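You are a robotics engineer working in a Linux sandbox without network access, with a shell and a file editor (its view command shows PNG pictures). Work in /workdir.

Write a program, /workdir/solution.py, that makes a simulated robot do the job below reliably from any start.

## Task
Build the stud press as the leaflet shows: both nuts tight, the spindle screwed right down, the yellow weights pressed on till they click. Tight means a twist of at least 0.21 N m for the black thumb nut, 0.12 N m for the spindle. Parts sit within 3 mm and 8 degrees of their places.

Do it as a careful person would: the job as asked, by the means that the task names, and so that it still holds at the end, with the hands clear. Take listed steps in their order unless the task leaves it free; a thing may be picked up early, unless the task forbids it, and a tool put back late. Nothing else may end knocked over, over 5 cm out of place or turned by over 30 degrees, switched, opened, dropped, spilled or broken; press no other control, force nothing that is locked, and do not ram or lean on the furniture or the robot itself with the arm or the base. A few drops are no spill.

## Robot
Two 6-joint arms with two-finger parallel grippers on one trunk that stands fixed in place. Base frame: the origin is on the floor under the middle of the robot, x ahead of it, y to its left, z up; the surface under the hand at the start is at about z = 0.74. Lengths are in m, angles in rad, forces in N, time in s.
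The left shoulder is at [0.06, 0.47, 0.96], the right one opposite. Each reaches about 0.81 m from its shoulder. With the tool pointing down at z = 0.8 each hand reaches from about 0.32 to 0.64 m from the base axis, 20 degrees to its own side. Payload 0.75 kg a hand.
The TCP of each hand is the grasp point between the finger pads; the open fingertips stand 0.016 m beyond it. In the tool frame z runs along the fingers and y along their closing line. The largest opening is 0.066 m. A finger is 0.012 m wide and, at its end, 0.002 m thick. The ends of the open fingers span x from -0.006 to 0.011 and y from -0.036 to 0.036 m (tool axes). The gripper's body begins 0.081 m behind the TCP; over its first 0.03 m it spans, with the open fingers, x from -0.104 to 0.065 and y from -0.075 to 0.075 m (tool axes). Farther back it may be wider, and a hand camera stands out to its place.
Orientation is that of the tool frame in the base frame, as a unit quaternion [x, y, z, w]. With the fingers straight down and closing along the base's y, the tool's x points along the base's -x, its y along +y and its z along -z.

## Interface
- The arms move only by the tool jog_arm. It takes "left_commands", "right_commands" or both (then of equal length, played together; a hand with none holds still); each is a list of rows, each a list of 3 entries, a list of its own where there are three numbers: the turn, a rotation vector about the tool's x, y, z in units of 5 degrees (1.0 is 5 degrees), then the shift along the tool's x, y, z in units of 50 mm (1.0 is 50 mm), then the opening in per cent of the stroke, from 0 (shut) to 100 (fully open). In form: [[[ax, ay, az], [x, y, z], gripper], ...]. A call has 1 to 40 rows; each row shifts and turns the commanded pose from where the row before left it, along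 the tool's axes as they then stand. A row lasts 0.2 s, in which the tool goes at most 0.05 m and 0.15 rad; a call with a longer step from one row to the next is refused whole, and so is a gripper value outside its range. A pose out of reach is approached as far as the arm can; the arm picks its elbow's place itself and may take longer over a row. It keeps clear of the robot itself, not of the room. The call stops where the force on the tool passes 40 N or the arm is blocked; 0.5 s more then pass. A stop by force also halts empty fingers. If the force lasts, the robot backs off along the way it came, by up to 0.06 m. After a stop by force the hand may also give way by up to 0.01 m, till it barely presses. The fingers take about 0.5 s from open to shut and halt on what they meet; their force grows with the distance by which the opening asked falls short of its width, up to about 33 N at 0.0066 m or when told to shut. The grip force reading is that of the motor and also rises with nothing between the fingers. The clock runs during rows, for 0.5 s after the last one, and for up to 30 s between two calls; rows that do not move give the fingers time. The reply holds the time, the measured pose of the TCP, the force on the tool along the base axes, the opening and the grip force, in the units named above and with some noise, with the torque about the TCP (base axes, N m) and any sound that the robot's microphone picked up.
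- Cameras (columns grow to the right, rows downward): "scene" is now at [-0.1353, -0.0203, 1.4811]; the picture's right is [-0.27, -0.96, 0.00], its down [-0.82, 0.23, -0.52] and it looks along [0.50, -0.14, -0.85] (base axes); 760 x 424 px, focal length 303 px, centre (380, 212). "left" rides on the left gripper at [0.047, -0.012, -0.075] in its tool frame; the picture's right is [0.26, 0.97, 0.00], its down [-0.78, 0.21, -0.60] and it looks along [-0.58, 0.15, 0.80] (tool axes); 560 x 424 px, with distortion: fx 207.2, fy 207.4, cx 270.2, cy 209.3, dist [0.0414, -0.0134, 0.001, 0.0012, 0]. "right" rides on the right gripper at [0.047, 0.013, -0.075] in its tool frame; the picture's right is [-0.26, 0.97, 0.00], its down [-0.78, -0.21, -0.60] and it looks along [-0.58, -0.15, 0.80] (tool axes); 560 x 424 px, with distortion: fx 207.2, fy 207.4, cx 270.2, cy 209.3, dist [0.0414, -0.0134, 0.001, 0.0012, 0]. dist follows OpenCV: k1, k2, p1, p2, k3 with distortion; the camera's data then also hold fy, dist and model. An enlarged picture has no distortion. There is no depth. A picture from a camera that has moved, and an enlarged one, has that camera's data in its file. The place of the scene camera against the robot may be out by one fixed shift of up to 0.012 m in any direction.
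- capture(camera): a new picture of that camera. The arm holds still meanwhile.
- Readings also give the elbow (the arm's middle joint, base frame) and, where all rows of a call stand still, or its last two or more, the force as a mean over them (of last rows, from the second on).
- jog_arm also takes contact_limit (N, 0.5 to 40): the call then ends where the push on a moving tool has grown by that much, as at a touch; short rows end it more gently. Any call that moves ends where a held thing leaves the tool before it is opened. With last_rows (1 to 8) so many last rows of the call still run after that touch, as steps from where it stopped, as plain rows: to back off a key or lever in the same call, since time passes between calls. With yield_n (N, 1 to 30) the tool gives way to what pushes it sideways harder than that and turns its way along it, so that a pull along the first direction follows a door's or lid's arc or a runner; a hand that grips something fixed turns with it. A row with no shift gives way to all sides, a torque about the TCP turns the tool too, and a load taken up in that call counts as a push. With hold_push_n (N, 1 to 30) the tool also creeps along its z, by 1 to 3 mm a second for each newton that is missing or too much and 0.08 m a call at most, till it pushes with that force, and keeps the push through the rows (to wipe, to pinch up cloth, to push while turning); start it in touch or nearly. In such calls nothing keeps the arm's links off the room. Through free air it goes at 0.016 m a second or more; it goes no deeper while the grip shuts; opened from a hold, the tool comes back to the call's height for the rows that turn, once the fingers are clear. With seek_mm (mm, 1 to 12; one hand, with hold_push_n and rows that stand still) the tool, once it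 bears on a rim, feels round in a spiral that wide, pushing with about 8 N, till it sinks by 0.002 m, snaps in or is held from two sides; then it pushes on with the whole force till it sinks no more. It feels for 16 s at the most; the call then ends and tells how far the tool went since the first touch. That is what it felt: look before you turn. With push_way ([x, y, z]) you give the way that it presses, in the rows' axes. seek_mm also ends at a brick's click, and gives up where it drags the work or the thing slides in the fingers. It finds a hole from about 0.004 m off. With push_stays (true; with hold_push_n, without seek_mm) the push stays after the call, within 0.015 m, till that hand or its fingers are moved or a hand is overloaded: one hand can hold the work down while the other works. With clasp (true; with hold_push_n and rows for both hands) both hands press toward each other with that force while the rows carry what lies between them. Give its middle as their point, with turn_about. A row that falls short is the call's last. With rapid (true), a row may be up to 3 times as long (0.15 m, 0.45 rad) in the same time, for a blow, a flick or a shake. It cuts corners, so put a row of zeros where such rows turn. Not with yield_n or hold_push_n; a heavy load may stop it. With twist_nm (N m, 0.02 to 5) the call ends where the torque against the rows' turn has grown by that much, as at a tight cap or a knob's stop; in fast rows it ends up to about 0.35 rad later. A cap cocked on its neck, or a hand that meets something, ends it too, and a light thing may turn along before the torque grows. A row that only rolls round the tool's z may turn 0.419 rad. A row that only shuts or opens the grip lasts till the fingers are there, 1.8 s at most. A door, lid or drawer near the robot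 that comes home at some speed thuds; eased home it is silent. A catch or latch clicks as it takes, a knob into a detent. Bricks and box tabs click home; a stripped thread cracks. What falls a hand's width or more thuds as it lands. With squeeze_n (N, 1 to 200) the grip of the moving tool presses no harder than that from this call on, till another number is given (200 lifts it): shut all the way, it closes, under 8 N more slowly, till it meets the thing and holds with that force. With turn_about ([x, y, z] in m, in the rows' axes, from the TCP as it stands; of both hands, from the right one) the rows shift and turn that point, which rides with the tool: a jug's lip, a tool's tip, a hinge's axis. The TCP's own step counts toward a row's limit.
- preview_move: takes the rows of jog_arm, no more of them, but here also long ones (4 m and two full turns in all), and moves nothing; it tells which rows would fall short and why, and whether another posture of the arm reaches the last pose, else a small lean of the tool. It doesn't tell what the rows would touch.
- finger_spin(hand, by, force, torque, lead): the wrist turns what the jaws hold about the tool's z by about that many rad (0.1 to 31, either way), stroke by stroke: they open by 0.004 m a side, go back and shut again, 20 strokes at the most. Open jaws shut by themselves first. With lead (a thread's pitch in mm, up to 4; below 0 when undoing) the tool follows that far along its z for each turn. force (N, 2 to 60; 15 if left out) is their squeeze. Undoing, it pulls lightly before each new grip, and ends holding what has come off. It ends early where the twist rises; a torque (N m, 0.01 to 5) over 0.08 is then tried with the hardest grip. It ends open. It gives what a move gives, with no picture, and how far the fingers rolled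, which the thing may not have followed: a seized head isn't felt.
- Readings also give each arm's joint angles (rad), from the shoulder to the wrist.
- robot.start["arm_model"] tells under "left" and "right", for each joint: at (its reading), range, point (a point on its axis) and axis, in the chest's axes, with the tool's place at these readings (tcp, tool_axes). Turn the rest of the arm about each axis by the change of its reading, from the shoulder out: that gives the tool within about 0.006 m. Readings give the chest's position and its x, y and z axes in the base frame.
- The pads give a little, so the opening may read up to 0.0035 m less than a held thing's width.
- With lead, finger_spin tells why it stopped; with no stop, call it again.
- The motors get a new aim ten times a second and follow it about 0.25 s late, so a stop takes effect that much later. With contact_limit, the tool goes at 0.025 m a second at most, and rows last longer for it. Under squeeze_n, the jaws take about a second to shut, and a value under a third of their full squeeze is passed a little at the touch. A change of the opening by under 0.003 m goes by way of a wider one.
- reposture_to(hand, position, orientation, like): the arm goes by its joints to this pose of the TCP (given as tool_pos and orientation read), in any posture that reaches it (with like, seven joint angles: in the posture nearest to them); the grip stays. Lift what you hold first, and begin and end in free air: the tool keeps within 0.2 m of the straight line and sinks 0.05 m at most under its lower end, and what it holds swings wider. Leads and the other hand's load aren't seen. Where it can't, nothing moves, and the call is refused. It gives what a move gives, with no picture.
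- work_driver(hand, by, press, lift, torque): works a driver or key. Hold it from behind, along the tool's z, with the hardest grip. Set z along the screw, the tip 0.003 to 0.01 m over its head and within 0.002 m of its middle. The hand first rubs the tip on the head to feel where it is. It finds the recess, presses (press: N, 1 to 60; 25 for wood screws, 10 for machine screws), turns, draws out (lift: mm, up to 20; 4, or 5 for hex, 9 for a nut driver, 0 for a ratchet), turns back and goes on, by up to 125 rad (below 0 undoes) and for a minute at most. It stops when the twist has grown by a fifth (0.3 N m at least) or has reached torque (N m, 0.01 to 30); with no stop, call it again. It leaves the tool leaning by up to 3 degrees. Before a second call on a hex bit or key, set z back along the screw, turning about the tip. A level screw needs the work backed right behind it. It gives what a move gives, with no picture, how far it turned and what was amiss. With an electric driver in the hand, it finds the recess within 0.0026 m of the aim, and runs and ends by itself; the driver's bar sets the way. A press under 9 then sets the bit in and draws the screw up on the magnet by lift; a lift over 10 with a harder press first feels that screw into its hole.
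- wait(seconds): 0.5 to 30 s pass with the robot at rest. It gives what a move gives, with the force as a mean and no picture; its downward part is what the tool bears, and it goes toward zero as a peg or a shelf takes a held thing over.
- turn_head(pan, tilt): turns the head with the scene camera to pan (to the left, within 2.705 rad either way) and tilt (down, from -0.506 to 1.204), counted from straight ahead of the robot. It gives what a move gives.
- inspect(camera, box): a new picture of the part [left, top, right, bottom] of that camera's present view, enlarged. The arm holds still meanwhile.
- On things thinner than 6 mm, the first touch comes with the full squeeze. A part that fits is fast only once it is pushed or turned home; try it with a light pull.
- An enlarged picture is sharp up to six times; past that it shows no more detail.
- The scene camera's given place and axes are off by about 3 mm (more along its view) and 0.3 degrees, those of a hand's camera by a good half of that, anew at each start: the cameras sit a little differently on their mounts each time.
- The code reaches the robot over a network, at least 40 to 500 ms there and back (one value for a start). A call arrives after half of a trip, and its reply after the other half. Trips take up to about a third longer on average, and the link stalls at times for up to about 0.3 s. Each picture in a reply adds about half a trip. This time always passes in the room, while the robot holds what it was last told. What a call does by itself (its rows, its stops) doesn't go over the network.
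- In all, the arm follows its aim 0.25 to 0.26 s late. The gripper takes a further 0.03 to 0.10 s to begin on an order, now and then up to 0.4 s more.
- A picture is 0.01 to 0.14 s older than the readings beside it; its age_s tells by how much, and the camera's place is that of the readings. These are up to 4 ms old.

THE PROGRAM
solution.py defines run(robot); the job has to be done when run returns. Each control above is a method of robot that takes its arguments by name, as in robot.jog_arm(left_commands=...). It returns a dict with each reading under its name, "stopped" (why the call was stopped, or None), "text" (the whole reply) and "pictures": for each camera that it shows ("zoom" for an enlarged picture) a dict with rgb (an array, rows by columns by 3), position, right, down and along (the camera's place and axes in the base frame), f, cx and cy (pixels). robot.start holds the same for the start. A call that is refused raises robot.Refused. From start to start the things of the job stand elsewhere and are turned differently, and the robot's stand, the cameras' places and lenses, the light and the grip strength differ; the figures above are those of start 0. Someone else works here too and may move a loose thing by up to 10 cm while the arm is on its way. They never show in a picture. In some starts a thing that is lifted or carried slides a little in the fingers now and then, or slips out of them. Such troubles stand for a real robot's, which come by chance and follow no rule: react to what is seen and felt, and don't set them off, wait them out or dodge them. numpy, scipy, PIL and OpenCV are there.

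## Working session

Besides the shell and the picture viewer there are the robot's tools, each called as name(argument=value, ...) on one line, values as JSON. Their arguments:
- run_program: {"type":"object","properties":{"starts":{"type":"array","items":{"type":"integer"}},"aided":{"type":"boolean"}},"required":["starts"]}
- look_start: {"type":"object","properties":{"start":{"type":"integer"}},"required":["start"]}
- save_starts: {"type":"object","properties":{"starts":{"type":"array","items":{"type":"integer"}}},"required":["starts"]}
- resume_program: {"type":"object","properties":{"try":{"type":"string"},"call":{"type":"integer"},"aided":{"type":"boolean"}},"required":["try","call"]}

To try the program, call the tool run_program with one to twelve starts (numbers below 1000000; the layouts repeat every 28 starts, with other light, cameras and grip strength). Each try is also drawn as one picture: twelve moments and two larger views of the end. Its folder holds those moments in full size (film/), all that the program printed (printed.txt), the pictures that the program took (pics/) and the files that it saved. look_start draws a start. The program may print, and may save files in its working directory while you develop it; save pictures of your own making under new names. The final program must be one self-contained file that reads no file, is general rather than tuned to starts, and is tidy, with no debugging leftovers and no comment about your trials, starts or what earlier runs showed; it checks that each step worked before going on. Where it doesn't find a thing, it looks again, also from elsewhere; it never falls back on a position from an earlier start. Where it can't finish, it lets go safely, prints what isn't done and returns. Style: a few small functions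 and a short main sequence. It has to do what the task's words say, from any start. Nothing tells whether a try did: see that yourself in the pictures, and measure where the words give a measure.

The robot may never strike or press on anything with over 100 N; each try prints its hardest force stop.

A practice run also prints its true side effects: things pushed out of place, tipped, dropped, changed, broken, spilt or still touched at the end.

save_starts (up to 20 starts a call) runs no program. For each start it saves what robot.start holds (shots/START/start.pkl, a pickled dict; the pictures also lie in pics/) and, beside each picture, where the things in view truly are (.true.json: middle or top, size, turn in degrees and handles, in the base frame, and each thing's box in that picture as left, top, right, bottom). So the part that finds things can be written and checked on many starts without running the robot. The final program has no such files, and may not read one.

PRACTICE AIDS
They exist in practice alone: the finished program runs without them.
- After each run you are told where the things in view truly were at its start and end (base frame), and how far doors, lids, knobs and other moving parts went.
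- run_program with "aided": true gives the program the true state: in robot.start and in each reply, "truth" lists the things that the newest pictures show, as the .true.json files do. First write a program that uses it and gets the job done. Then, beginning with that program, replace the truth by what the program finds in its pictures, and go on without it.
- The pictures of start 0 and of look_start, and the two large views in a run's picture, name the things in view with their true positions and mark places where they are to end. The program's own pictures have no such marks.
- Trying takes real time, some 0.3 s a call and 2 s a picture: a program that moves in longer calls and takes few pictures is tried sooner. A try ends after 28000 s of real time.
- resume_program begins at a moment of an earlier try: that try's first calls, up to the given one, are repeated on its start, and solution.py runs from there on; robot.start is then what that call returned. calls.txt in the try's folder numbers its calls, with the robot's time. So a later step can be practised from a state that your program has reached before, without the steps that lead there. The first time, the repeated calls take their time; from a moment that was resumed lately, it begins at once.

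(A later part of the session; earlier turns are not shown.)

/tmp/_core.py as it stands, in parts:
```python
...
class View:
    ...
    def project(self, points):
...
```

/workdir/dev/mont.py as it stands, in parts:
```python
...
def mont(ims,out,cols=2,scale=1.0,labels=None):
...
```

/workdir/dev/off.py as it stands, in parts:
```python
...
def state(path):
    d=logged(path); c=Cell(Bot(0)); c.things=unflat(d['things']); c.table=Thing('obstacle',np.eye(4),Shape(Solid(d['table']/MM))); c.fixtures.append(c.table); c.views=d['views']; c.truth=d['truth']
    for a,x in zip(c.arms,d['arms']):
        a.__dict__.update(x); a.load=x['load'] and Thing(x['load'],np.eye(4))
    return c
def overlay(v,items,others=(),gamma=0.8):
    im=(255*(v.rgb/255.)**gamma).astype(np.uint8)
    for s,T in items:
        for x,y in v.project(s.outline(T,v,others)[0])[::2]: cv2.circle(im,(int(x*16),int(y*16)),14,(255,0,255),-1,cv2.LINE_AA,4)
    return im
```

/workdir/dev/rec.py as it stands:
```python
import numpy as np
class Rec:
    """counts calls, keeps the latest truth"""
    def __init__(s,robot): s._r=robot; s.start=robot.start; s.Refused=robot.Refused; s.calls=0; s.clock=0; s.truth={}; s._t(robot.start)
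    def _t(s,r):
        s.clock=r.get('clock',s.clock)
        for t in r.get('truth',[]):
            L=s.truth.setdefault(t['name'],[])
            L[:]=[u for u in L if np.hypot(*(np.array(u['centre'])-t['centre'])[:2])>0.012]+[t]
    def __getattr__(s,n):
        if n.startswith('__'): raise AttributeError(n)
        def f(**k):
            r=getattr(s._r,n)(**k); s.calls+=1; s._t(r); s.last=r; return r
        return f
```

View /workdir/runs/033_start17/film.png

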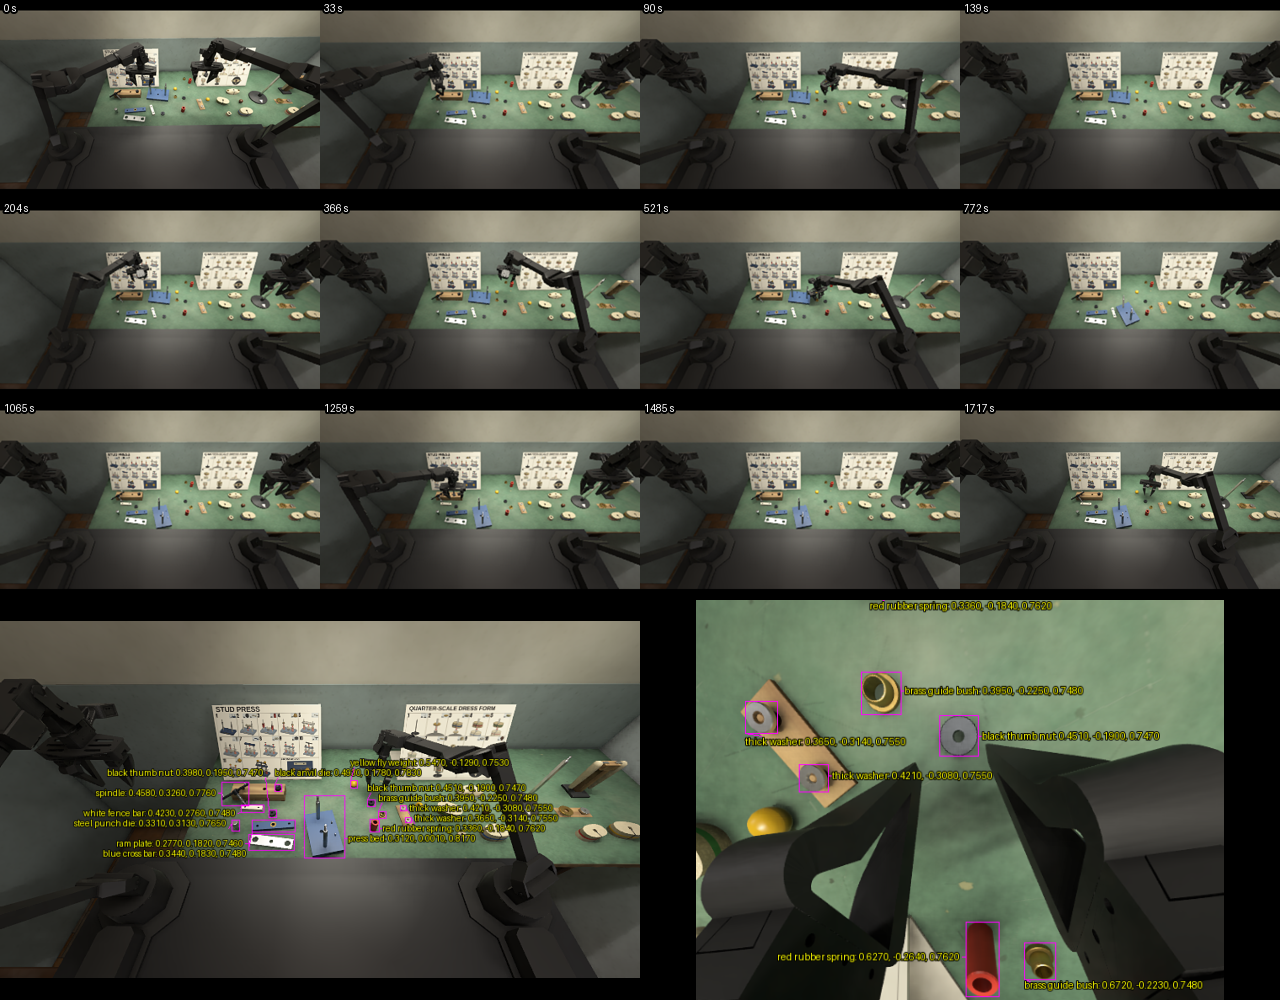

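```bash
cd /workdir; cat dev/off.py dev/show.py dev/t_survey.py dev/harness.py; ls runs/033_start17/pics | head -70 | tr '\n' ' '
```

```text
"""offline access to logged runs"""
import sys,os; sys.path.insert(0,'/workdir'); sys.path.insert(0,'/workdir/dev')
from lib import *
_h=open('/workdir/dev/harness.py').read(); exec(_h[_h.index('def packed'):_h.index('def said')],globals())
class Bot:
    Refused=Exception
    def __init__(s,n): s.start=pickle.load(open(f'/workdir/shots/{n}/start.pkl','rb'))
def state(path):
    d=logged(path); c=Cell(Bot(0)); c.things=unflat(d['things']); c.table=Thing('obstacle',np.eye(4),Shape(Solid(d['table']/MM))); c.fixtures.append(c.table); c.views=d['views']; c.truth=d['truth']
    for a,x in zip(c.arms,d['arms']):
        a.__dict__.update(x); a.load=x['load'] and Thing(x['load'],np.eye(4))
    return c
def overlay(v,items,others=(),gamma=0.8):
    im=(255*(v.rgb/255.)**gamma).astype(np.uint8)
    for s,T in items:
        for x,y in v.project(s.outline(T,v,others)[0])[::2]: cv2.circle(im,(int(x*16),int(y*16)),14,(255,0,255),-1,cv2.LINE_AA,4)
    return im
"""show.py cols scale run/prefix ... : logged fits with their outlines -> pics/m.png ; prefix ending in :0 or :1 picks one view"""
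from off import *
ims=[]
for p in sys.argv[3:]:
    p,_,k=p.partition(':'); d=logged(p)
    for v in (d['views'][int(k):int(k)+1] if k else d['views']):
        im=overlay(v,[(t.shape,t.T) for t in unflat(d['things'])] if 'things' in d else [(SHAPES[d['kind']],d['T'])],[(SHAPES[a],b) for a,b in d.get('others',[])])
        im=cv2.resize(im,None,fx=float(sys.argv[2]),fy=float(sys.argv[2]),interpolation=cv2.INTER_AREA); cv2.putText(im,p[3:],(3,12),0,0.45,(255,255,0),1); ims.append(im)
mont(ims,'pics/m.png',int(sys.argv[1]))
"""finder on the first logged survey of runs: t_survey.py run_start ..."""
from off import *
NAMES={'bed':'press bed','anvil':'black anvil die','fence':'white fence bar','ram plate':'ram plate','punch':'steel punch die','cross bar':'blue cross bar','spring':'red rubber spring','bush':'brass guide bush','washer':'thick washer','nut':'black thumb nut','spindle':'spindle','weight':'yellow fly weight','rest':'washer rest'}
def first(run):
    if run.isdigit():
        import data; w,v,tr=data.survey(int(run)); return v,find_table(w),tr
    c=state(sorted(glob.glob(f'/workdir/runs/{run}/s*_survey.pkl'))[0][len('/workdir/runs/'):-4]); return c.views[0],c.table,c.truth
if __name__=='__main__':
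  for run in sys.argv[1:]:
    v,table,tr=first(run); t0=time.time(); off=None; things=[]; line=run
    for kind in SEARCH_ORDER:
        if kind not in SHAPES:
            c=find_clutter(v,things,table,kind); things+=c; line+=f' [{len(c)}]'; continue
        line+=f' |{kind[:3]}'
        for n in range(1+(kind in TWICE)):
            q,T=find(kind,[v],things,table)
            if T is None: line+=' none'; continue
            m=carry(T,SHAPES[kind].middle)
            if off is None: off=np.array(tr['press bed'][0]['centre'])-m if tr else 0
            d=min([norm((np.array(t['centre'])-m-off)[:2]) for t in tr.get(NAMES.get(kind),[])],default=0)/MM
            if q>SURE: things.append(Thing(kind,T))
            line+=f" {q*100:.0f}"+(f"!{d:.0f}" if d>6 and kind!='weight' else '')
        if os.environ.get('FALSE') and kind not in('bed','block'): line+=' (%.0f)'%(100*find(kind,[v],things,table)[0])
    print(line,f'{time.time()-t0:.0f}s'); sys.stdout.flush()
    cv2.imwrite(f'pics/f{run}.png',draw(v,[(t.shape,t.T) for t in things],zoom=1)[:,100:,::-1])


import sys,os,time,pickle,glob,io,traceback; sys.path.insert(0,'/workdir/dev')
from rec import Rec
np.set_printoptions(precision=1,suppress=True,linewidth=190)
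R=None; CELL=None; T0=time.time()
def note(*a):
    with open('log.txt','a') as f: print(f'[{R.calls:4d} {R.clock:6.0f}]',*a,file=f)
def packed(v): return dict(T=v.T,focal=v.focal,centre=v.centre,dist=v.dist,size=v.size,bench_tone=v.__dict__.get('bench_tone'),rgb=cv2.imencode('.jpg',v.rgb,[1,96])[1],blocked=cv2.imencode('.png',v.blocked)[1])
def unpacked(d):
    v=View.__new__(View); v.__dict__.update(d); v.rgb=cv2.imdecode(d['rgb'],1); v.blocked=cv2.imdecode(d['blocked'],0); return v
def kind_of(shape): return next((k for k,v in SHAPES.items() if v is shape),None)
def flat_things(things): return [(t.kind,t.T,t.shape.corners if t.kind=='obstacle' else None,STEPS.index(t.fitted) if t.fitted else None) for t in things]
def unflat(th):
    out=[Thing(k,T,None if c is None else Shape(Solid(c/MM))) for k,T,c,f in th]
    for t,x in zip(out,th): t.fitted=None if x[3] is None else STEPS[x[3]]
    return out
def logged(path):
    d=pickle.load(open(sorted(glob.glob('/workdir/runs/'+path+'*.pkl'))[0],'rb')); d['views']=[unpacked(v) for v in d['views']]; return d
def said(a): return ' | '.join(l for l in a.reply['text'].split('\n') if not l.startswith(('left_','right_','chest','head','clock')))[:300]
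def brief(x):
    if isinstance(x,Cell): return ''
    if isinstance(x,Arm): return x.name[0].upper()
    if isinstance(x,Thing): return f'{x.kind}@{np.round(x.T[:3,3]/MM).astype(int).tolist()}'+(f'/{lean(x.T)/DEG:.0f}' if lean(x.T)>0.1 else '')
    if isinstance(x,Hold): return f'hold{x.angle/DEG:.0f}~{x.awkward:.0f}w{x.width/MM:.0f}'
    if isinstance(x,Step): return f'step{STEPS.index(x)}:{x.kind}'
    if isinstance(x,np.ndarray) and x.shape==(4,4): return ''
    if isinstance(x,(list,tuple)): return '['+' '.join(filter(None,[brief(y) for y in x[:3]]))+']'
    if isinstance(x,(float,np.floating)): return f'{x:.4g}'
    return str(x)
def traced(name,after=None,enter=True):
    f=globals()[name]
    def g(*a,**k):
        if enter: note('>',name,*filter(None,[brief(x) for x in a]))
        try: r=f(*a,**k)
        except Exception as e:
            if not hasattr(e,'told'):
                e.told=True; note('TROUBLE',name,repr(e))
                if not isinstance(e,Trouble): note(traceback.format_exc()[-900:])
                dump_state('trouble')
            raise
        if after: after(r,*a,**k)
        return r
    globals()[name]=g
def dump_state(tag,views=()):
    c=CELL; pickle.dump(dict(things=flat_things(c.things),table=c.table and c.table.shape.corners,truth=R.truth,views=[packed(v) for v in views],
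        arms=[dict(q=a.q,fix=a.fix,offsets=a.offsets,mount=a.mount,gap=a.gap,load=a.load and a.load.kind,load_pose=a.load_pose) for a in c.arms]),open(f's{R.calls:04d}_{tag}.pkl','wb'))
_refit=refit; _fit=fit
def refit(shape,T,views,spread,others=()): return fitted(_refit(shape,T,views,spread,others),shape,T,views,spread,others)
def fit(shape,T,views,spread,others=(),rounds=3):
    r=_fit(shape,T,views,spread,others,rounds)
    return fitted(r,shape,T,views,spread,others) if sys._getframe(1).f_code.co_name in ('check_load','sight') else r
def fitted(r,shape,T,views,spread,others):
    U,q=r; tag=sys._getframe(2).f_code.co_name; kind=kind_of(shape.members[0][0] if isinstance(shape,Group) else shape); d=difference(U,T)
    note('   ',tag,kind,U[:3,3]/MM,'lean %.1f'%(lean(U)/DEG),'d',d[:3]/MM,d[3:]/DEG,'q %.2f'%q)
    pickle.dump(dict(kind=kind,T0=T,T=U,spread=spread,others=[(kind_of(s),V) for s,V in others if kind_of(s)],views=[packed(v) for v in views]),open(f'v{R.calls:04d}_{tag}_{kind.replace(" ","")}.pkl','wb'))
    return U,q
_find=find
def find(kind,views,things,table,fallen=False):
    q,T=_find(kind,views,things,table,fallen); hand=views[0].dist.any()
    if hand or q<0.4: note('    find',kind,'hand' if hand else '','%.2f'%q,None if T is None else (T[:3,3]/MM,round(lean(T)/DEG)))
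    if hand and len(views)==1: dump_state('look_'+kind.replace(' ',''),views)
    return q,T
def state(a,place=None):
    s=f"F {a.read('force')} T {np.round(a.read('torque')*1000)} gap {a.gap/MM:.1f} {a.reply['stopped'] or ''}"
    if place is not None and a.load: d=difference(carried(a),place); s=f'{d[:3]/MM} {d[3:]/DEG} '+s
    return s
_init=Cell.__init__
def _cell(s,robot):
    global CELL; CELL=s; _init(s,robot)
Cell.__init__=_cell
def _surveyed(r,cell):
    note('  bed',brief(cell.bed) if cell.all('bed') else None,'%.0f'%(heading(cell.bed.T)/DEG) if cell.all('bed') else '','lacks',[k for k in SHAPES if cell.lacks(k)],'clutter',len(cell.all('obstacle'))); dump_state('survey',[cell.scene])
traced('learn_bench'); traced('survey',_surveyed); traced('do_step',lambda r,c,s:note('DONE',brief(s),'cpu %.0f real %.0f'%(time.process_time(),time.time()-T0)))
for _n in ('pick','set_down','shift','tow','look_round','clear_hands','screw_down','tighten','line_up'): traced(_n)
traced('free_hand',enter=False); traced('let_go',enter=False); traced('park',enter=False)
traced('peck',lambda r,a,place,gate:note('   peck %.1f'%(gate/MM),bool(r),state(a,place)),False)
traced('push_home',lambda r,a,step,place,h:note('   home %.1f'%(h/MM),state(a,place),a.snapped),False)
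traced('stroke',lambda r,a,t,most,rate,tw,**o:note('   stroke',tw,o,r,LAST['twist']),False)
traced('height_of',lambda r,c,a,t:note('   height %.1f'%(r/MM),'yaw %.0f'%(wrapped(heading(t.T)-heading(c.bed.T),np.pi)/DEG)),False)
_play=Arm.play; PLAYS=[]; LAST={}
def _logged_play(a,rows,**o):
    q0=a.q; c=a.command; ok=_play(a,rows,**o); text=a.reply['text']
    PLAYS.append(dict(call=R.calls,arm=a.name,q0=q0,q=a.q,c=c,sag=a.sag,n=len(rows),o=o,ok=ok,F=a.read('force'),T=a.read('torque'),clock=R.clock,said=said(a),tool=a.tool,gap=a.gap,opening=a.opening,grip=a.read('grasp_force')))
    if 'twist_nm' in o: LAST['twist']=f"rolled {a.wound()-a.wound(q0):.2f} grip {a.read('grasp_force'):.0f} "+state(a)
    elif not ok or 'heard' in text or 'out of reach' in text: note('   !',a.name,said(a),state(a))
    return ok
Arm.play=_logged_play
_run=run
class Enough(BaseException): pass
_clear=clear_hands; FAILS=[]
def clear_hands(cell):
    FAILS.append(R.clock)
    if len(FAILS)>CAP[0] or R.clock>CAP[1]: raise Enough
    _clear(cell)
CAP=(5,2700)
traced('haul',lambda r,a,end:note('   hauled, left',difference(end,a.tool)[:3]/MM,state(a)),False)
def run(robot):
    global R
    R=Rec(robot)
    try: _run(R); dump_state('end'); note('END')
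    except Enough: dump_state('end'); note('GAVE UP'); print('dev cap reached')
    finally: pickle.dump(PLAYS,open('plays.pkl','wb'))
000_left.json 000_left.png 000_right.json 000_right.png 000_scene.json 000_scene.png 005_scene.json 005_scene.png 006_zoom.json 006_zoom.png 007_zoom.json 007_zoom.png 008_zoom.json 008_zoom.png 009_zoom.json 009_zoom.png 010_zoom.json 010_zoom.png 011_zoom.json 011_zoom.png 014_left.json 014_left.png 017_left.json 017_left.png 019_left.json 019_left.png 022_left.json 022_left.png 024_left.json 024_left.png 027_left.json 027_left.png 031_right.json 031_right.png 034_right.json 034_right.png 036_right.json 036_right.png 039_right.json 039_right.png 041_right.json 041_right.png 044_right.json 044_right.png 047_zoom.json 047_zoom.png 048_zoom.json 048_zoom.png 049_zoom.json 049_zoom.png 050_zoom.json 050_zoom.png 051_zoom.json 051_zoom.png 052_zoom.json 052_zoom.png 055_right.json 055_right.png 056_zoom.json 056_zoom.png 061_left.json 061_left.png 062_zoom.json 062_zoom.png 064_left.json 064_left.png 065_zoom.json 065_zoom.png 071_right.json 071_right.png 
```

```bash
cd /workdir; cat src/b_view.py src/c_shape.py
```

```text
# ---------------------------------------------------------------- pictures and the bench map

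COLOURS = {  # ranges of the logarithms of red / green, blue / green, blue / red and brightness
    "green": (-0.12, 0.085, -0.12, 0.075, -1, 1, -2, 0.6),
    "shade": (-0.12, 0.2, -0.12, 0.2, -1, 1, -2, -0.22),
    "blue": (-0.6, 0.2, 0.13, 1.2, 0.12, 2, -2, 0.5),
    "red": (0.45, 3, -0.35, 0.4, -3, 0, -2, 1),
    "yellow": (0.1, 0.55, -3, -0.4, -3, -0.6, -0.45, 1.5),
    "brass": (0.11, 0.6, -0.9, 0.06, -1.3, -0.1, -2, 0.8),
    "wood": (0.22, 0.55, -0.3, 0.03, -0.8, -0.25, -0.8, 0.8),
    "black": (0.06, 0.3, 0.05, 0.33, -0.16, 0.17, -3, -0.05),
    "steel": (0.06, 0.33, 0.04, 0.3, -0.22, 0.13, -1.1, 1.5),
    "white": (-0.1, 0.33, -0.08, 0.33, -0.35, 0.3, 0.3, 2),
}


class View:
    """A picture with its lens and its camera pose T."""

    def __init__(self, picture):
        self.picture, self.rgb = picture, np.ascontiguousarray(picture["rgb"])
        self.T = pose(picture["position"], square_axes([picture[k] for k in ("right", "down", "along")]))
        self.focal = np.array([picture["f"], picture.get("fy", picture["f"])])
        self.centre = np.array([picture["cx"], picture["cy"]])
        self.dist = np.array(picture.get("dist", np.zeros(5)), float)
        self.size = np.array(self.rgb.shape[1::-1])
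        self.blocked = np.zeros(self.rgb.shape[:2], np.uint8)

    @property
    def eye(self):
        return self.T[:3, 3]

    @cached_property
    def tone(self):
        return np.log(blur(self.rgb.astype(np.float32), 0.6) + 20)

    @cached_property
    def bench_tone(self):
        pixels = self.project(np.mgrid[0.27:0.6:0.01, -0.42:0.36:0.01, BENCH:1].reshape(3, -1).T)
        tones = sample(self.tone, pixels[self.shows(pixels)])
        return np.median(tones - tones[:, 1:2], 0) + np.median(tones[:, 1])

    @cached_property
    def green(self):
        r, g, b = cv2.split(blur(self.tone, 1) - self.bench_tone)
        return ((abs(r - g) < 0.09) & (abs(b - g) < 0.09) & (g > -1) & (self.blocked == 0)).astype(np.uint8)

    @cached_property
    def light(self):
        """The bench's brightness round each eighth pixel."""
        green, width = self.green[::8, ::8].astype(np.float32), self.focal[0] / 100
        light = (self.tone[::8, ::8] - self.bench_tone).mean(-1) * green
        return (blur(light, width) + 0.03 * light.sum() / (green.sum() + 1)) / (blur(green, width) + 0.03)

    def tinted(self, pixels, colours):
        """Whether the pixels show one of the colours, judged against the bench's own."""
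        r, g, b = np.moveaxis(sample(self.tone, pixels) - self.bench_tone, -1, 0)
        tint = np.stack([r - g, b - g, b - r, (r + g + b) / 3 - sample(self.light, pixels / 8)], -1)
        found = [((tint > COLOURS[c][::2]) & (tint < COLOURS[c][1::2])).all(-1) for c in colours]
        return np.any(found, 0) & self.shows(pixels)

    def project(self, points):
        local = (np.asarray(points) - self.eye) @ self.T[:3, :3]
        depth = np.maximum(local[..., 2], 1e-4)
        x, y = (np.clip(local[..., k] / depth, -1.6, 1.6) for k in (0, 1))
        if self.dist.any():
            k1, k2, p1, p2, k3 = self.dist
            r2 = x * x + y * y
            gain = 1 + r2 * (k1 + r2 * (k2 + r2 * k3))
            x, y = (x * gain + 2 * p1 * x * y + p2 * (r2 + 2 * x * x),
                    y * gain + 2 * p2 * x * y + p1 * (r2 + 2 * y * y))
        return np.stack([x, y], -1) * self.focal + self.centre

    def shows(self, pixels, margin=2):
        inside = ((pixels >= margin) & (pixels <= self.size - 1 - margin)).all(-1)
        return inside & (sample(self.blocked, pixels, cv2.INTER_NEAREST) == 0)


def sample(image, pixels, method=cv2.INTER_LINEAR):
    pixels = np.asarray(pixels, np.float32)
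    if pixels.size == 0:
        return np.zeros(pixels.shape[:-1] + image.shape[2:], image.dtype)
    where = pixels if pixels.ndim == 3 else pixels.reshape(1, -1, 2)
    return cv2.remap(image, where, None, method, borderMode=cv2.BORDER_REPLICATE).reshape(pixels.shape[:-1] + image.shape[2:])


def blur(image, sigma):
    return cv2.GaussianBlur(image, (0, 0), sigma)


def on_bench(T, rays):
    """Where rays (camera axes) from the camera pose T meet the bench."""
    rays = rays @ T[:3, :3].T
    return T[:3, 3] + rays * (BENCH - T[2, 3]) / rays[..., 2:]


def peak_offset(a, b, c):
    return 0.5 * (a - c) / np.minimum(a - 2 * b + c, -1e-9)


class BenchMap:
    """The grain of the bench top, at one cell a millimetre."""
    CORNER, CELLS, PATCH = np.array([0.15, -0.68]), (660, 1300), 17

    def __init__(self, view):
        self.grain, self.bare = self.flatten(view, tuple(slice(0, n) for n in self.CELLS))

    def point(self, row, column):
        return np.stack([self.CORNER[0] + row * MM, self.CORNER[1] + column * MM, BENCH + 0 * row], -1)

    def cell(self, point):
        return np.round((np.asarray(point)[..., :2] - self.CORNER) / MM).astype(int)

    def window(self, point, reach):
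        return tuple(slice(int(np.clip(c - reach / MM, 0, n - 9)), int(np.clip(c + reach / MM, 9, n)))
                     for c, n in zip(self.cell(point), self.CELLS))

    def flatten(self, view, window):
        pixels = view.project(self.point(*np.mgrid[window]))
        mask = sample(cv2.erode(view.green, np.ones((5, 5), np.uint8), borderValue=0), pixels, cv2.INTER_NEAREST)
        mask = (mask & view.shows(pixels)).astype(np.float32)
        shade = sample(np.log(view.rgb.sum(-1, dtype=np.float32) + 10), pixels)

        def mean(values, sigma):
            return blur(values * mask, sigma) / (blur(mask, sigma) + 1e-6)

        grain = (mean(shade, 0.9) - mean(shade, 3.5)) * mask
        return grain / np.sqrt(mean(grain * grain, 8) + 1e-5), mask

    def matches(self, view, search):
        """Rays of the view (camera axes) and the points of the map that they show."""
        window = self.window(view.eye, min(1.5 * (view.eye[2] - BENCH), 0.36))
        grain, mask = self.flatten(view, window)
        half, wide = self.PATCH, self.PATCH + search
        usable = cv2.blur(mask * self.bare[window], (2 * half + 1,) * 2)[half:-half:12, half:-half:12] > 0.6
        spots = np.argwhere(usable) * 12 + half
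        seen, mapped = [], []
        for i, j in spots[::len(spots) // 150 + 1]:
            row, column = i + window[0].start, j + window[1].start
            if min(row, column, self.CELLS[0] - 1 - row, self.CELLS[1] - 1 - column) < wide:
                continue
            fit = cv2.matchTemplate(self.grain[row - wide:row + wide + 1, column - wide:column + wide + 1],
                                    grain[i - half:i + half + 1, j - half:j + half + 1], cv2.TM_CCOEFF_NORMED)
            _, best, _, (b, a) = cv2.minMaxLoc(fit)
            if best > 0.4 and 0 < min(a, b) and max(a, b) < 2 * search:
                shift = [a + peak_offset(*fit[a - 1:a + 2, b]) - search,
                         b + peak_offset(*fit[a, b - 1:b + 2]) - search, 0]
                seen.append(self.point(row, column))
                mapped.append(seen[-1] + np.array(shift) * MM)
        if len(seen) < 15:
            return None
        seen, mapped = np.array(seen, float), np.array(mapped, float)
        _, agree = cv2.findHomography(seen[:, :2] / MM, mapped[:, :2] / MM, cv2.RANSAC, 1 + search / 40)
        if agree is None or agree.sum() < max(15, 0.3 * len(seen)):
            return None
        agree = agree.ravel() > 0
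        return carry(inverse(view.T), seen[agree]), mapped[agree]

    def locate(self, view, searches):
        """Corrects the view's pose by the grain and gives the matches, or None if too few show."""
        for search in searches:
            found = self.matches(view, search)
            if found is None:
                return None
            rays, points = found
            trust = np.r_[[1 / MM] * 3, [4 / DEG] * 3] * (0.5 if search < 10 else 0.005)
            step = least_squares(
                lambda s: np.r_[(on_bench(nudged(view.T, s), rays) - points)[:, :2].ravel() / MM, s * trust],
                np.zeros(6), x_scale=MM, loss="soft_l1", f_scale=0.4, max_nfev=8).x
            view.T = nudged(view.T, step)
        return found


def stitched(wide, tiles):
    """One view, five times as fine as the wide one, from enlarged pictures of the same camera."""
    spans = [np.array([wide.centre + (corner - tile.centre) * wide.focal / tile.focal
                       for corner in (np.zeros(2), tile.size - 1)]) * 5 for tile in tiles]
    origin = np.min(spans, (0, 1))
    size = tuple((np.max(spans, (0, 1)) - origin).astype(int) + 1)
    view = View(dict(wide.picture, rgb=np.zeros((*size[::-1], 3), np.uint8)))
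    view.T, view.focal, view.centre = wide.T, 5 * wide.focal, 5 * wide.centre - origin

    def placed(source, image):
        scale = view.focal / source.focal
        warp = np.column_stack([np.diag(scale), view.centre - scale * source.centre])
        return cv2.warpAffine(image.astype(np.float32), warp, size)

    coarse, total, weights = placed(wide, wide.rgb), 0, 0
    for tile in tiles:
        inside = cv2.distanceTransform(np.pad(np.ones(tile.rgb.shape[:2], np.uint8), 1), cv2.DIST_C, 3)[1:-1, 1:-1]
        weight, rgb = placed(tile, np.clip(inside - 1, 0, 15))[..., None], placed(tile, tile.rgb)
        total, weights = total + weight * rgb * (weight * coarse).sum((0, 1)) / (weight * rgb).sum((0, 1)), weights + weight
    view.rgb = np.where(weights > 0, total / np.maximum(weights, 1e-6), coarse).clip(0, 255).astype(np.uint8)
    view.bench_tone = wide.bench_tone
    return view


# ---------------------------------------------------------------- shapes, and fitting them to pictures

FAR = 25 * MM


def ring(radius, count):
    angles = np.arange(count) * 2 * np.pi / count
    return radius * np.column_stack([np.cos(angles), np.sin(angles), np.zeros(count)])


def spaced(a, b, step):
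    count = int(norm(b - a) / step) + 1
    return a + (b - a) * (np.arange(count)[:, None] + 0.5) / count


class Solid:
    """A convex body, given by its corners (in mm)."""

    def __init__(self, corners):
        self.corners = np.asarray(corners, float) * MM
        hull = ConvexHull(self.corners)
        self.planes = np.unique(hull.equations.round(7), axis=0)
        self.ridges = [self.corners[np.delete(hull.simplices[k], j)] for k, j in np.argwhere(hull.neighbors >= 0)
                       if hull.neighbors[k, j] > k
                       and hull.equations[k, :3] @ hull.equations[hull.neighbors[k, j], :3] < 0.99]
        self.edge_points = [spaced(a, b, 2 * MM) for a, b in self.ridges]

    def outline(self, eye):
        return [(points, np.tile(unit(b - a), (len(points), 1)))
                for points, (a, b) in zip(self.edge_points, self.ridges)]

    def filling(self):
        """Points spread through the body, a little inside it."""
        low, high = self.corners.min(0), self.corners.max(0)
        points = low + (high - low) * qmc.Halton(3, scramble=False).random(int(np.sort(high - low)[1:].prod() / 12e-6) + 9)
        return points[(points @ self.planes[:, :3].T + self.planes[:, 3]).max(-1) < -0.8 * MM]

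    def hides(self, points, eye):
        at_points = points @ self.planes[:, :3].T + self.planes[:, 3] + 0.15 * MM
        at_eye = self.planes[:, :3] @ eye + self.planes[:, 3] + 0.15 * MM
        crossing = at_points / (at_points - at_eye + 1e-12)
        enter = np.where(at_points > at_eye, crossing, 0).max(-1).clip(0)
        leave = np.where(at_points < at_eye, crossing, 1).min(-1).clip(None, 1)
        return enter < leave


def brick(length, width, low, high, x=0, y=0):
    return Solid([(x + a * length / 2, y + b * width / 2, z) for a in (-1, 1) for b in (-1, 1) for z in (low, high)])


def circle(centre, radius):
    points = ring(radius, max(16, int(2 * np.pi * radius / (1.5 * MM))))
    return centre + points, unit(np.cross(EZ, points))


class Round(Solid):
    """An upright cylinder whose top edge may be bevelled."""

    def __init__(self, diameter, low, high, x=0, y=0, bevel=0.0, sunk=False):
        super().__init__(np.vstack([ring(diameter / 2, 12) + (x, y, z) for z in (low, high - bevel)]
                                   + [ring(diameter / 2 - bevel, 12) + (x, y, high)]))
        self.radius, self.ends = diameter / 2 * MM, np.array([(x, y, low), (x, y, high - bevel)]) * MM
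        self.circles = [circle(self.ends[1] + EZ * bevel * MM, self.radius - bevel * MM)]
        self.circles += [] if sunk else [circle(self.ends[0], self.radius)]

    def outline(self, eye):
        toward = (eye - self.ends[0]) * (1, 1, 0)
        if norm(toward) < 1.5 * self.radius:
            return self.circles
        angle, line = np.arccos(self.radius / norm(toward)), spaced(*self.ends, 1.5 * MM)
        return self.circles + [(line + rot(EZ * a) @ unit(toward) * self.radius, np.tile(EZ, (len(line), 1)))
                               for a in (angle, -angle)]


class Ball(Solid):
    def __init__(self, diameter, height):
        self.radius, self.centre = diameter / 2 * MM, EZ * height * MM
        levels = np.linspace(-height, diameter / 2 - 0.5, 6)
        super().__init__(np.vstack([ring(np.sqrt(diameter ** 2 / 4 - z * z), 10) + EZ * (height + z) for z in levels]))

    def outline(self, eye):
        toward, sine = unit(eye - self.centre), self.radius / norm(eye - self.centre)
        across = unit(np.cross(toward, (0.6, 0.8, 0.001)))
        axes = np.array([across, np.cross(toward, across), toward])
        points, tangents = circle(EZ * self.radius * sine, self.radius * np.sqrt(1 - sine * sine))
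        points = self.centre + points @ axes
        return [(points[points[:, 2] > 0], (tangents @ axes)[points[:, 2] > 0])]


class Shape:
    """A rigid thing: convex solids, and rims (diameter, height, x, y in mm) of holes in their top faces."""

    def __init__(self, *solids, rims=()):
        self.solids = solids
        self.rims = [circle(np.array([x, y, z]) * MM, d / 2 * MM) for d, z, x, y in rims]
        self.corners = np.vstack([solid.corners for solid in solids])
        self.low, self.high = self.corners.min(0), self.corners.max(0)
        self.middle = (self.low + self.high) / 2
        self.radius = np.linalg.norm(self.corners - self.middle, axis=1).max()
        self.skin = np.vstack([self.corners] + [points[::2] for solid in solids for points in solid.edge_points])
        self.planes = np.vstack([solid.planes for solid in solids])
        self.firsts = np.cumsum([0] + [len(solid.planes) for solid in solids[:-1]])

    @cached_property
    def filling(self):
        points = np.vstack([solid.filling() for solid in self.solids])
        return points[np.linspace(0, len(points) - 1, min(len(points), 110)).astype(int)]

    @cached_property
    def halo(self):
        points = self.low - 9 * MM + (self.high - self.low + 18 * MM) * qmc.Halton(3, scramble=False).random(3000)
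        return points[abs(self.distances(points) - 7 * MM) < 2 * MM][:130]

    def around(self, T, eye):
        """Points that the eye sees just outside the outline."""
        points = carry(T, self.halo)
        return points[~self.hides(T, 2 * points - eye, eye)]

    def distances(self, points):
        return np.maximum.reduceat(points @ self.planes[:, :3].T + self.planes[:, 3], self.firsts, 1).min(1)

    def distance(self, points):
        near = ((points > self.low - FAR) & (points < self.high + FAR)).all(1)
        return self.distances(points[near]).min(initial=FAR)

    def hides(self, T, points, eye):
        points, eye = carry(inverse(T), points), carry(inverse(T), eye)
        hidden = np.zeros(len(points), bool)
        near = np.linalg.norm(np.cross(unit(points - eye), self.middle - eye), axis=1) < self.radius
        if near.any():
            hidden[near] = np.any([solid.hides(points[near], eye) for solid in self.solids], 0)
        return hidden

    def outline(self, T, view, others=()):
        """The points of the edges that the view shows, and their directions, in base axes."""
        eye = carry(inverse(T), view.eye)
        edges = self.rims + [edge for solid in self.solids for edge in solid.outline(eye)]
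        points, tangents = carry(T, np.vstack([e[0] for e in edges])), np.vstack([e[1] for e in edges]) @ T[:3, :3].T
        keep = view.shows(view.project(points), 3) & (np.linalg.norm(np.cross(tangents, unit(points - view.eye)), axis=1) > 0.2)
        for shape, place in [(self, T), *others]:
            keep[keep] = ~shape.hides(place, points[keep], view.eye)
        return points[keep], tangents[keep]


class Group:
    """Things whose edges are fitted as one, at the pose of the first."""

    def __init__(self, things):
        self.members = [(thing.shape, inverse(things[0].T) @ thing.T) for thing in things]
        self.radius = things[0].shape.radius

    def outline(self, T, view, others=()):
        placed = [(shape, T @ U) for shape, U in self.members]
        return np.hstack([shape.outline(U, view, [*others, *placed[:k], *placed[k + 1:]]) for k, (shape, U) in enumerate(placed)])


def clearance(shape, T, other, U):
    """The gap between two shapes, FAR at the most and below 0 where they overlap."""
    between = inverse(T) @ U
    middle = carry(between, other.middle)
    if norm(middle - middle.clip(shape.low, shape.high)) > other.radius + FAR:
        return FAR
    return min(shape.distance(carry(between, other.skin)), other.distance(carry(inverse(between), shape.skin)))


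class Edges:
    """How sharply a view changes across the outline of a shape, at steps along each normal."""
    STEP = 0.5

    def __init__(self, shape, T, view, others, reach):
        points, tangents = shape.outline(T, view, others)
        points, tangents = points[::len(points) // 250 + 1], tangents[::len(points) // 250 + 1]
        pixels = view.project(points)
        along = unit(view.project(points + tangents * 1e-4) - pixels)
        normals = along[:, ::-1] * (1, -1)
        slopes = np.column_stack([((view.project(points + axis * 1e-4) - pixels) * normals).sum(1) / 1e-4
                                  for axis in np.eye(3)])
        self.slopes = np.hstack([slopes, np.cross(points - T[:3, 3], slopes)])
        self.scale = np.linalg.norm(slopes, axis=1)
        half = int((reach * np.median(self.scale) if len(points) else 0) / self.STEP) + 8
        self.offsets = np.arange(-half, half + 1) * self.STEP
        spots = pixels[:, None] + normals[:, None] * self.offsets[:, None]
        change = sum(sample(view.tone, spots + (along * side + normals * 0.7)[:, None])
                     - sample(view.tone, spots + (along * side - normals * 0.7)[:, None]) for side in (-1, 0, 1))
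        self.change = np.linalg.norm(change, axis=-1) / 3 * view.shows(spots)
        self.strength = self.change / (self.change + 0.15)
        self.glaring = (sample(view.rgb, spots[:, half - 3:half + 4]) > 240).all((1, 2))

    def scores(self, steps, tolerance):
        index = np.rint((steps @ self.slopes.T - self.offsets[0]) / self.STEP).astype(int)
        width = int(tolerance * np.median(self.scale) / self.STEP) * 2 + 3
        wide = cv2.blur(cv2.dilate(self.strength, np.ones((1, width), np.uint8)), (width - 2, 1))
        return wide[np.arange(len(wide)), index.clip(0, len(self.offsets) - 1)].sum(1)

    def nearest(self, step, spread):
        """For each point the offset of the best edge near where step puts it, and that edge's strength."""
        a, b, c = self.change[:, :-2], self.change[:, 1:-1], self.change[:, 2:]
        peaks = self.offsets[1:-1] + peak_offset(a, b, c).clip(-0.5, 0.5) * self.STEP
        width = np.hypot(spread * self.scale, 0.5)[:, None]
        merit = (self.strength[:, 1:-1] * ((b >= a) & (b > c))
                 * np.exp(-0.5 * ((peaks - (self.slopes @ step)[:, None]) / width) ** 2))
        best = np.arange(len(merit)), merit.argmax(1)
        return peaks[best], merit[best]


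def spreads(xy, z=0.0, tilt=0.0, yaw=0.0):
    """How far a pose may be off, in mm and degrees."""
    return np.diag([xy * MM, xy * MM, z * MM, tilt * DEG, tilt * DEG, yaw * DEG])


@lru_cache(maxsize=None)
def scatter(dimensions):
    return 2 * qmc.Halton(dimensions, scramble=False).random(100 * dimensions) - 1


def fit(shape, T, views, spread, others=(), rounds=3):
    """The pose near T (within the columns of spread) whose edges the views show best, and how well (0 to 1)."""
    spread = spread[:, abs(spread).sum(0) > 0]
    amounts, start, quality = np.zeros(spread.shape[1]), T, 0.0
    for turn in range(rounds):
        size = 0.3 ** turn
        reach = size * (abs(spread[:3]).max() + abs(spread[3:]).max() * shape.radius) * 1.5
        edges = [e for e in (Edges(shape, T, view, others, reach) for view in views) if len(e.slopes) > 3]
        if not edges:
            return T, 0.0
        slopes, step = np.vstack([e.slopes for e in edges]) @ spread, np.zeros(len(amounts))
        for part in (1, 0.5, 0.25) if turn < 2 else ():
            trials = np.vstack([step, step + size * part * scatter(len(step))])
            step = trials[sum(e.scores(trials @ spread.T, reach * part / 16) for e in edges).argmax()]
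        for width in np.array([1, 0.6, 0.35, 0.25]) * max(reach / 12, 0.7 * MM):
            offsets, weights = np.hstack([e.nearest(spread @ step, width) for e in edges])
            pull = slopes.T * weights ** 2 / 4
            step = np.linalg.solve(pull @ slopes + np.eye(len(step)), pull @ offsets - amounts)
        glaring = np.hstack([e.glaring for e in edges])
        amounts, quality = amounts + step, float(np.where(glaring, np.maximum(weights, 0.35), weights).mean())
        T = nudged(start, spread @ amounts)
    return T, quality


def refit(shape, T, views, spread, others=()):
    """Like fit, but seeks farther round where the edges match only fairly."""
    near = fit(shape, T, views, spread, others)
    far = fit(shape, T, views, 3.5 * spread, others) if near[1] < 0.5 else near
    return fit(shape, far[0], views, spread, others) if far[1] > near[1] + 0.04 else near
```

```bash
cd /workdir; cat > /tmp/a.py <<'E'
from off import *
c=state('033_start17/s0135_survey'); v=c.views[0]
print(v.size)
im=overlay(v,[(t.shape,t.T) for t in c.things if t.kind in('block','spindle','anvil')])
p=v.project(np.array([0.47,0.27,0.76])).astype(int)
raw=(255*(v.rgb/255.)**0.7).astype(np.uint8)
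cr=lambda i:cv2.resize(i[max(p[1]-170,0):p[1]+130,max(p[0]-260,0):p[0]+300],None,fx=1.3,fy=1.3,interpolation=cv2.INTER_CUBIC)
mont([cr(raw),cr(im)],'pics/m.png',2)
E
./py /tmp/a.py 2>&1 | tail
```

```text
[1991  679]
```

View /workdir/pics/m.png

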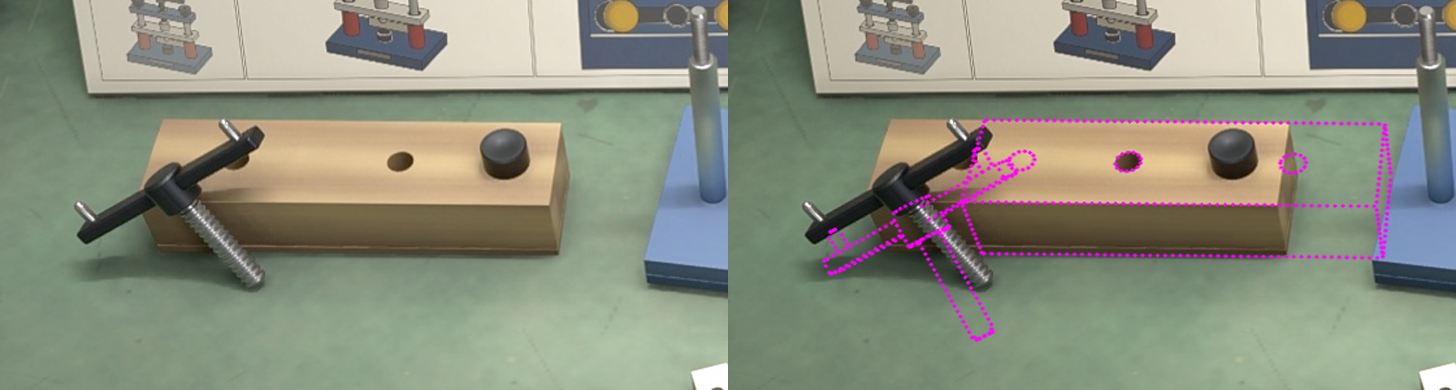

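```bash
cd /workdir; cat > /tmp/a.py <<'E'
from off import *
ims=[]
for f in ('000_scene','005_scene'):
    im=cv2.imread(f'runs/033_start17/pics/{f}.png')[...,::-1]
    ims.append(cv2.resize(im[140:290,200:420],None,fx=3,fy=3,interpolation=cv2.INTER_CUBIC))
mont(ims,'pics/m.png',2)
E
./py /tmp/a.py 2>&1 | tail; cat runs/033_start17/printed.txt | cut -c1-400 | head -20; ls shots
```

```text
That didn't work: the anvil isn't where it was
That didn't work: the anvil isn't where it was
That didn't work: the anvil isn't where it was
That didn't work: the anvil isn't where it was
That didn't work: the anvil isn't where it was
That didn't work: the anvil isn't where it was
dev cap reached
0
1
10
11
12
13
2
3
4
5
6
7
8
9
```

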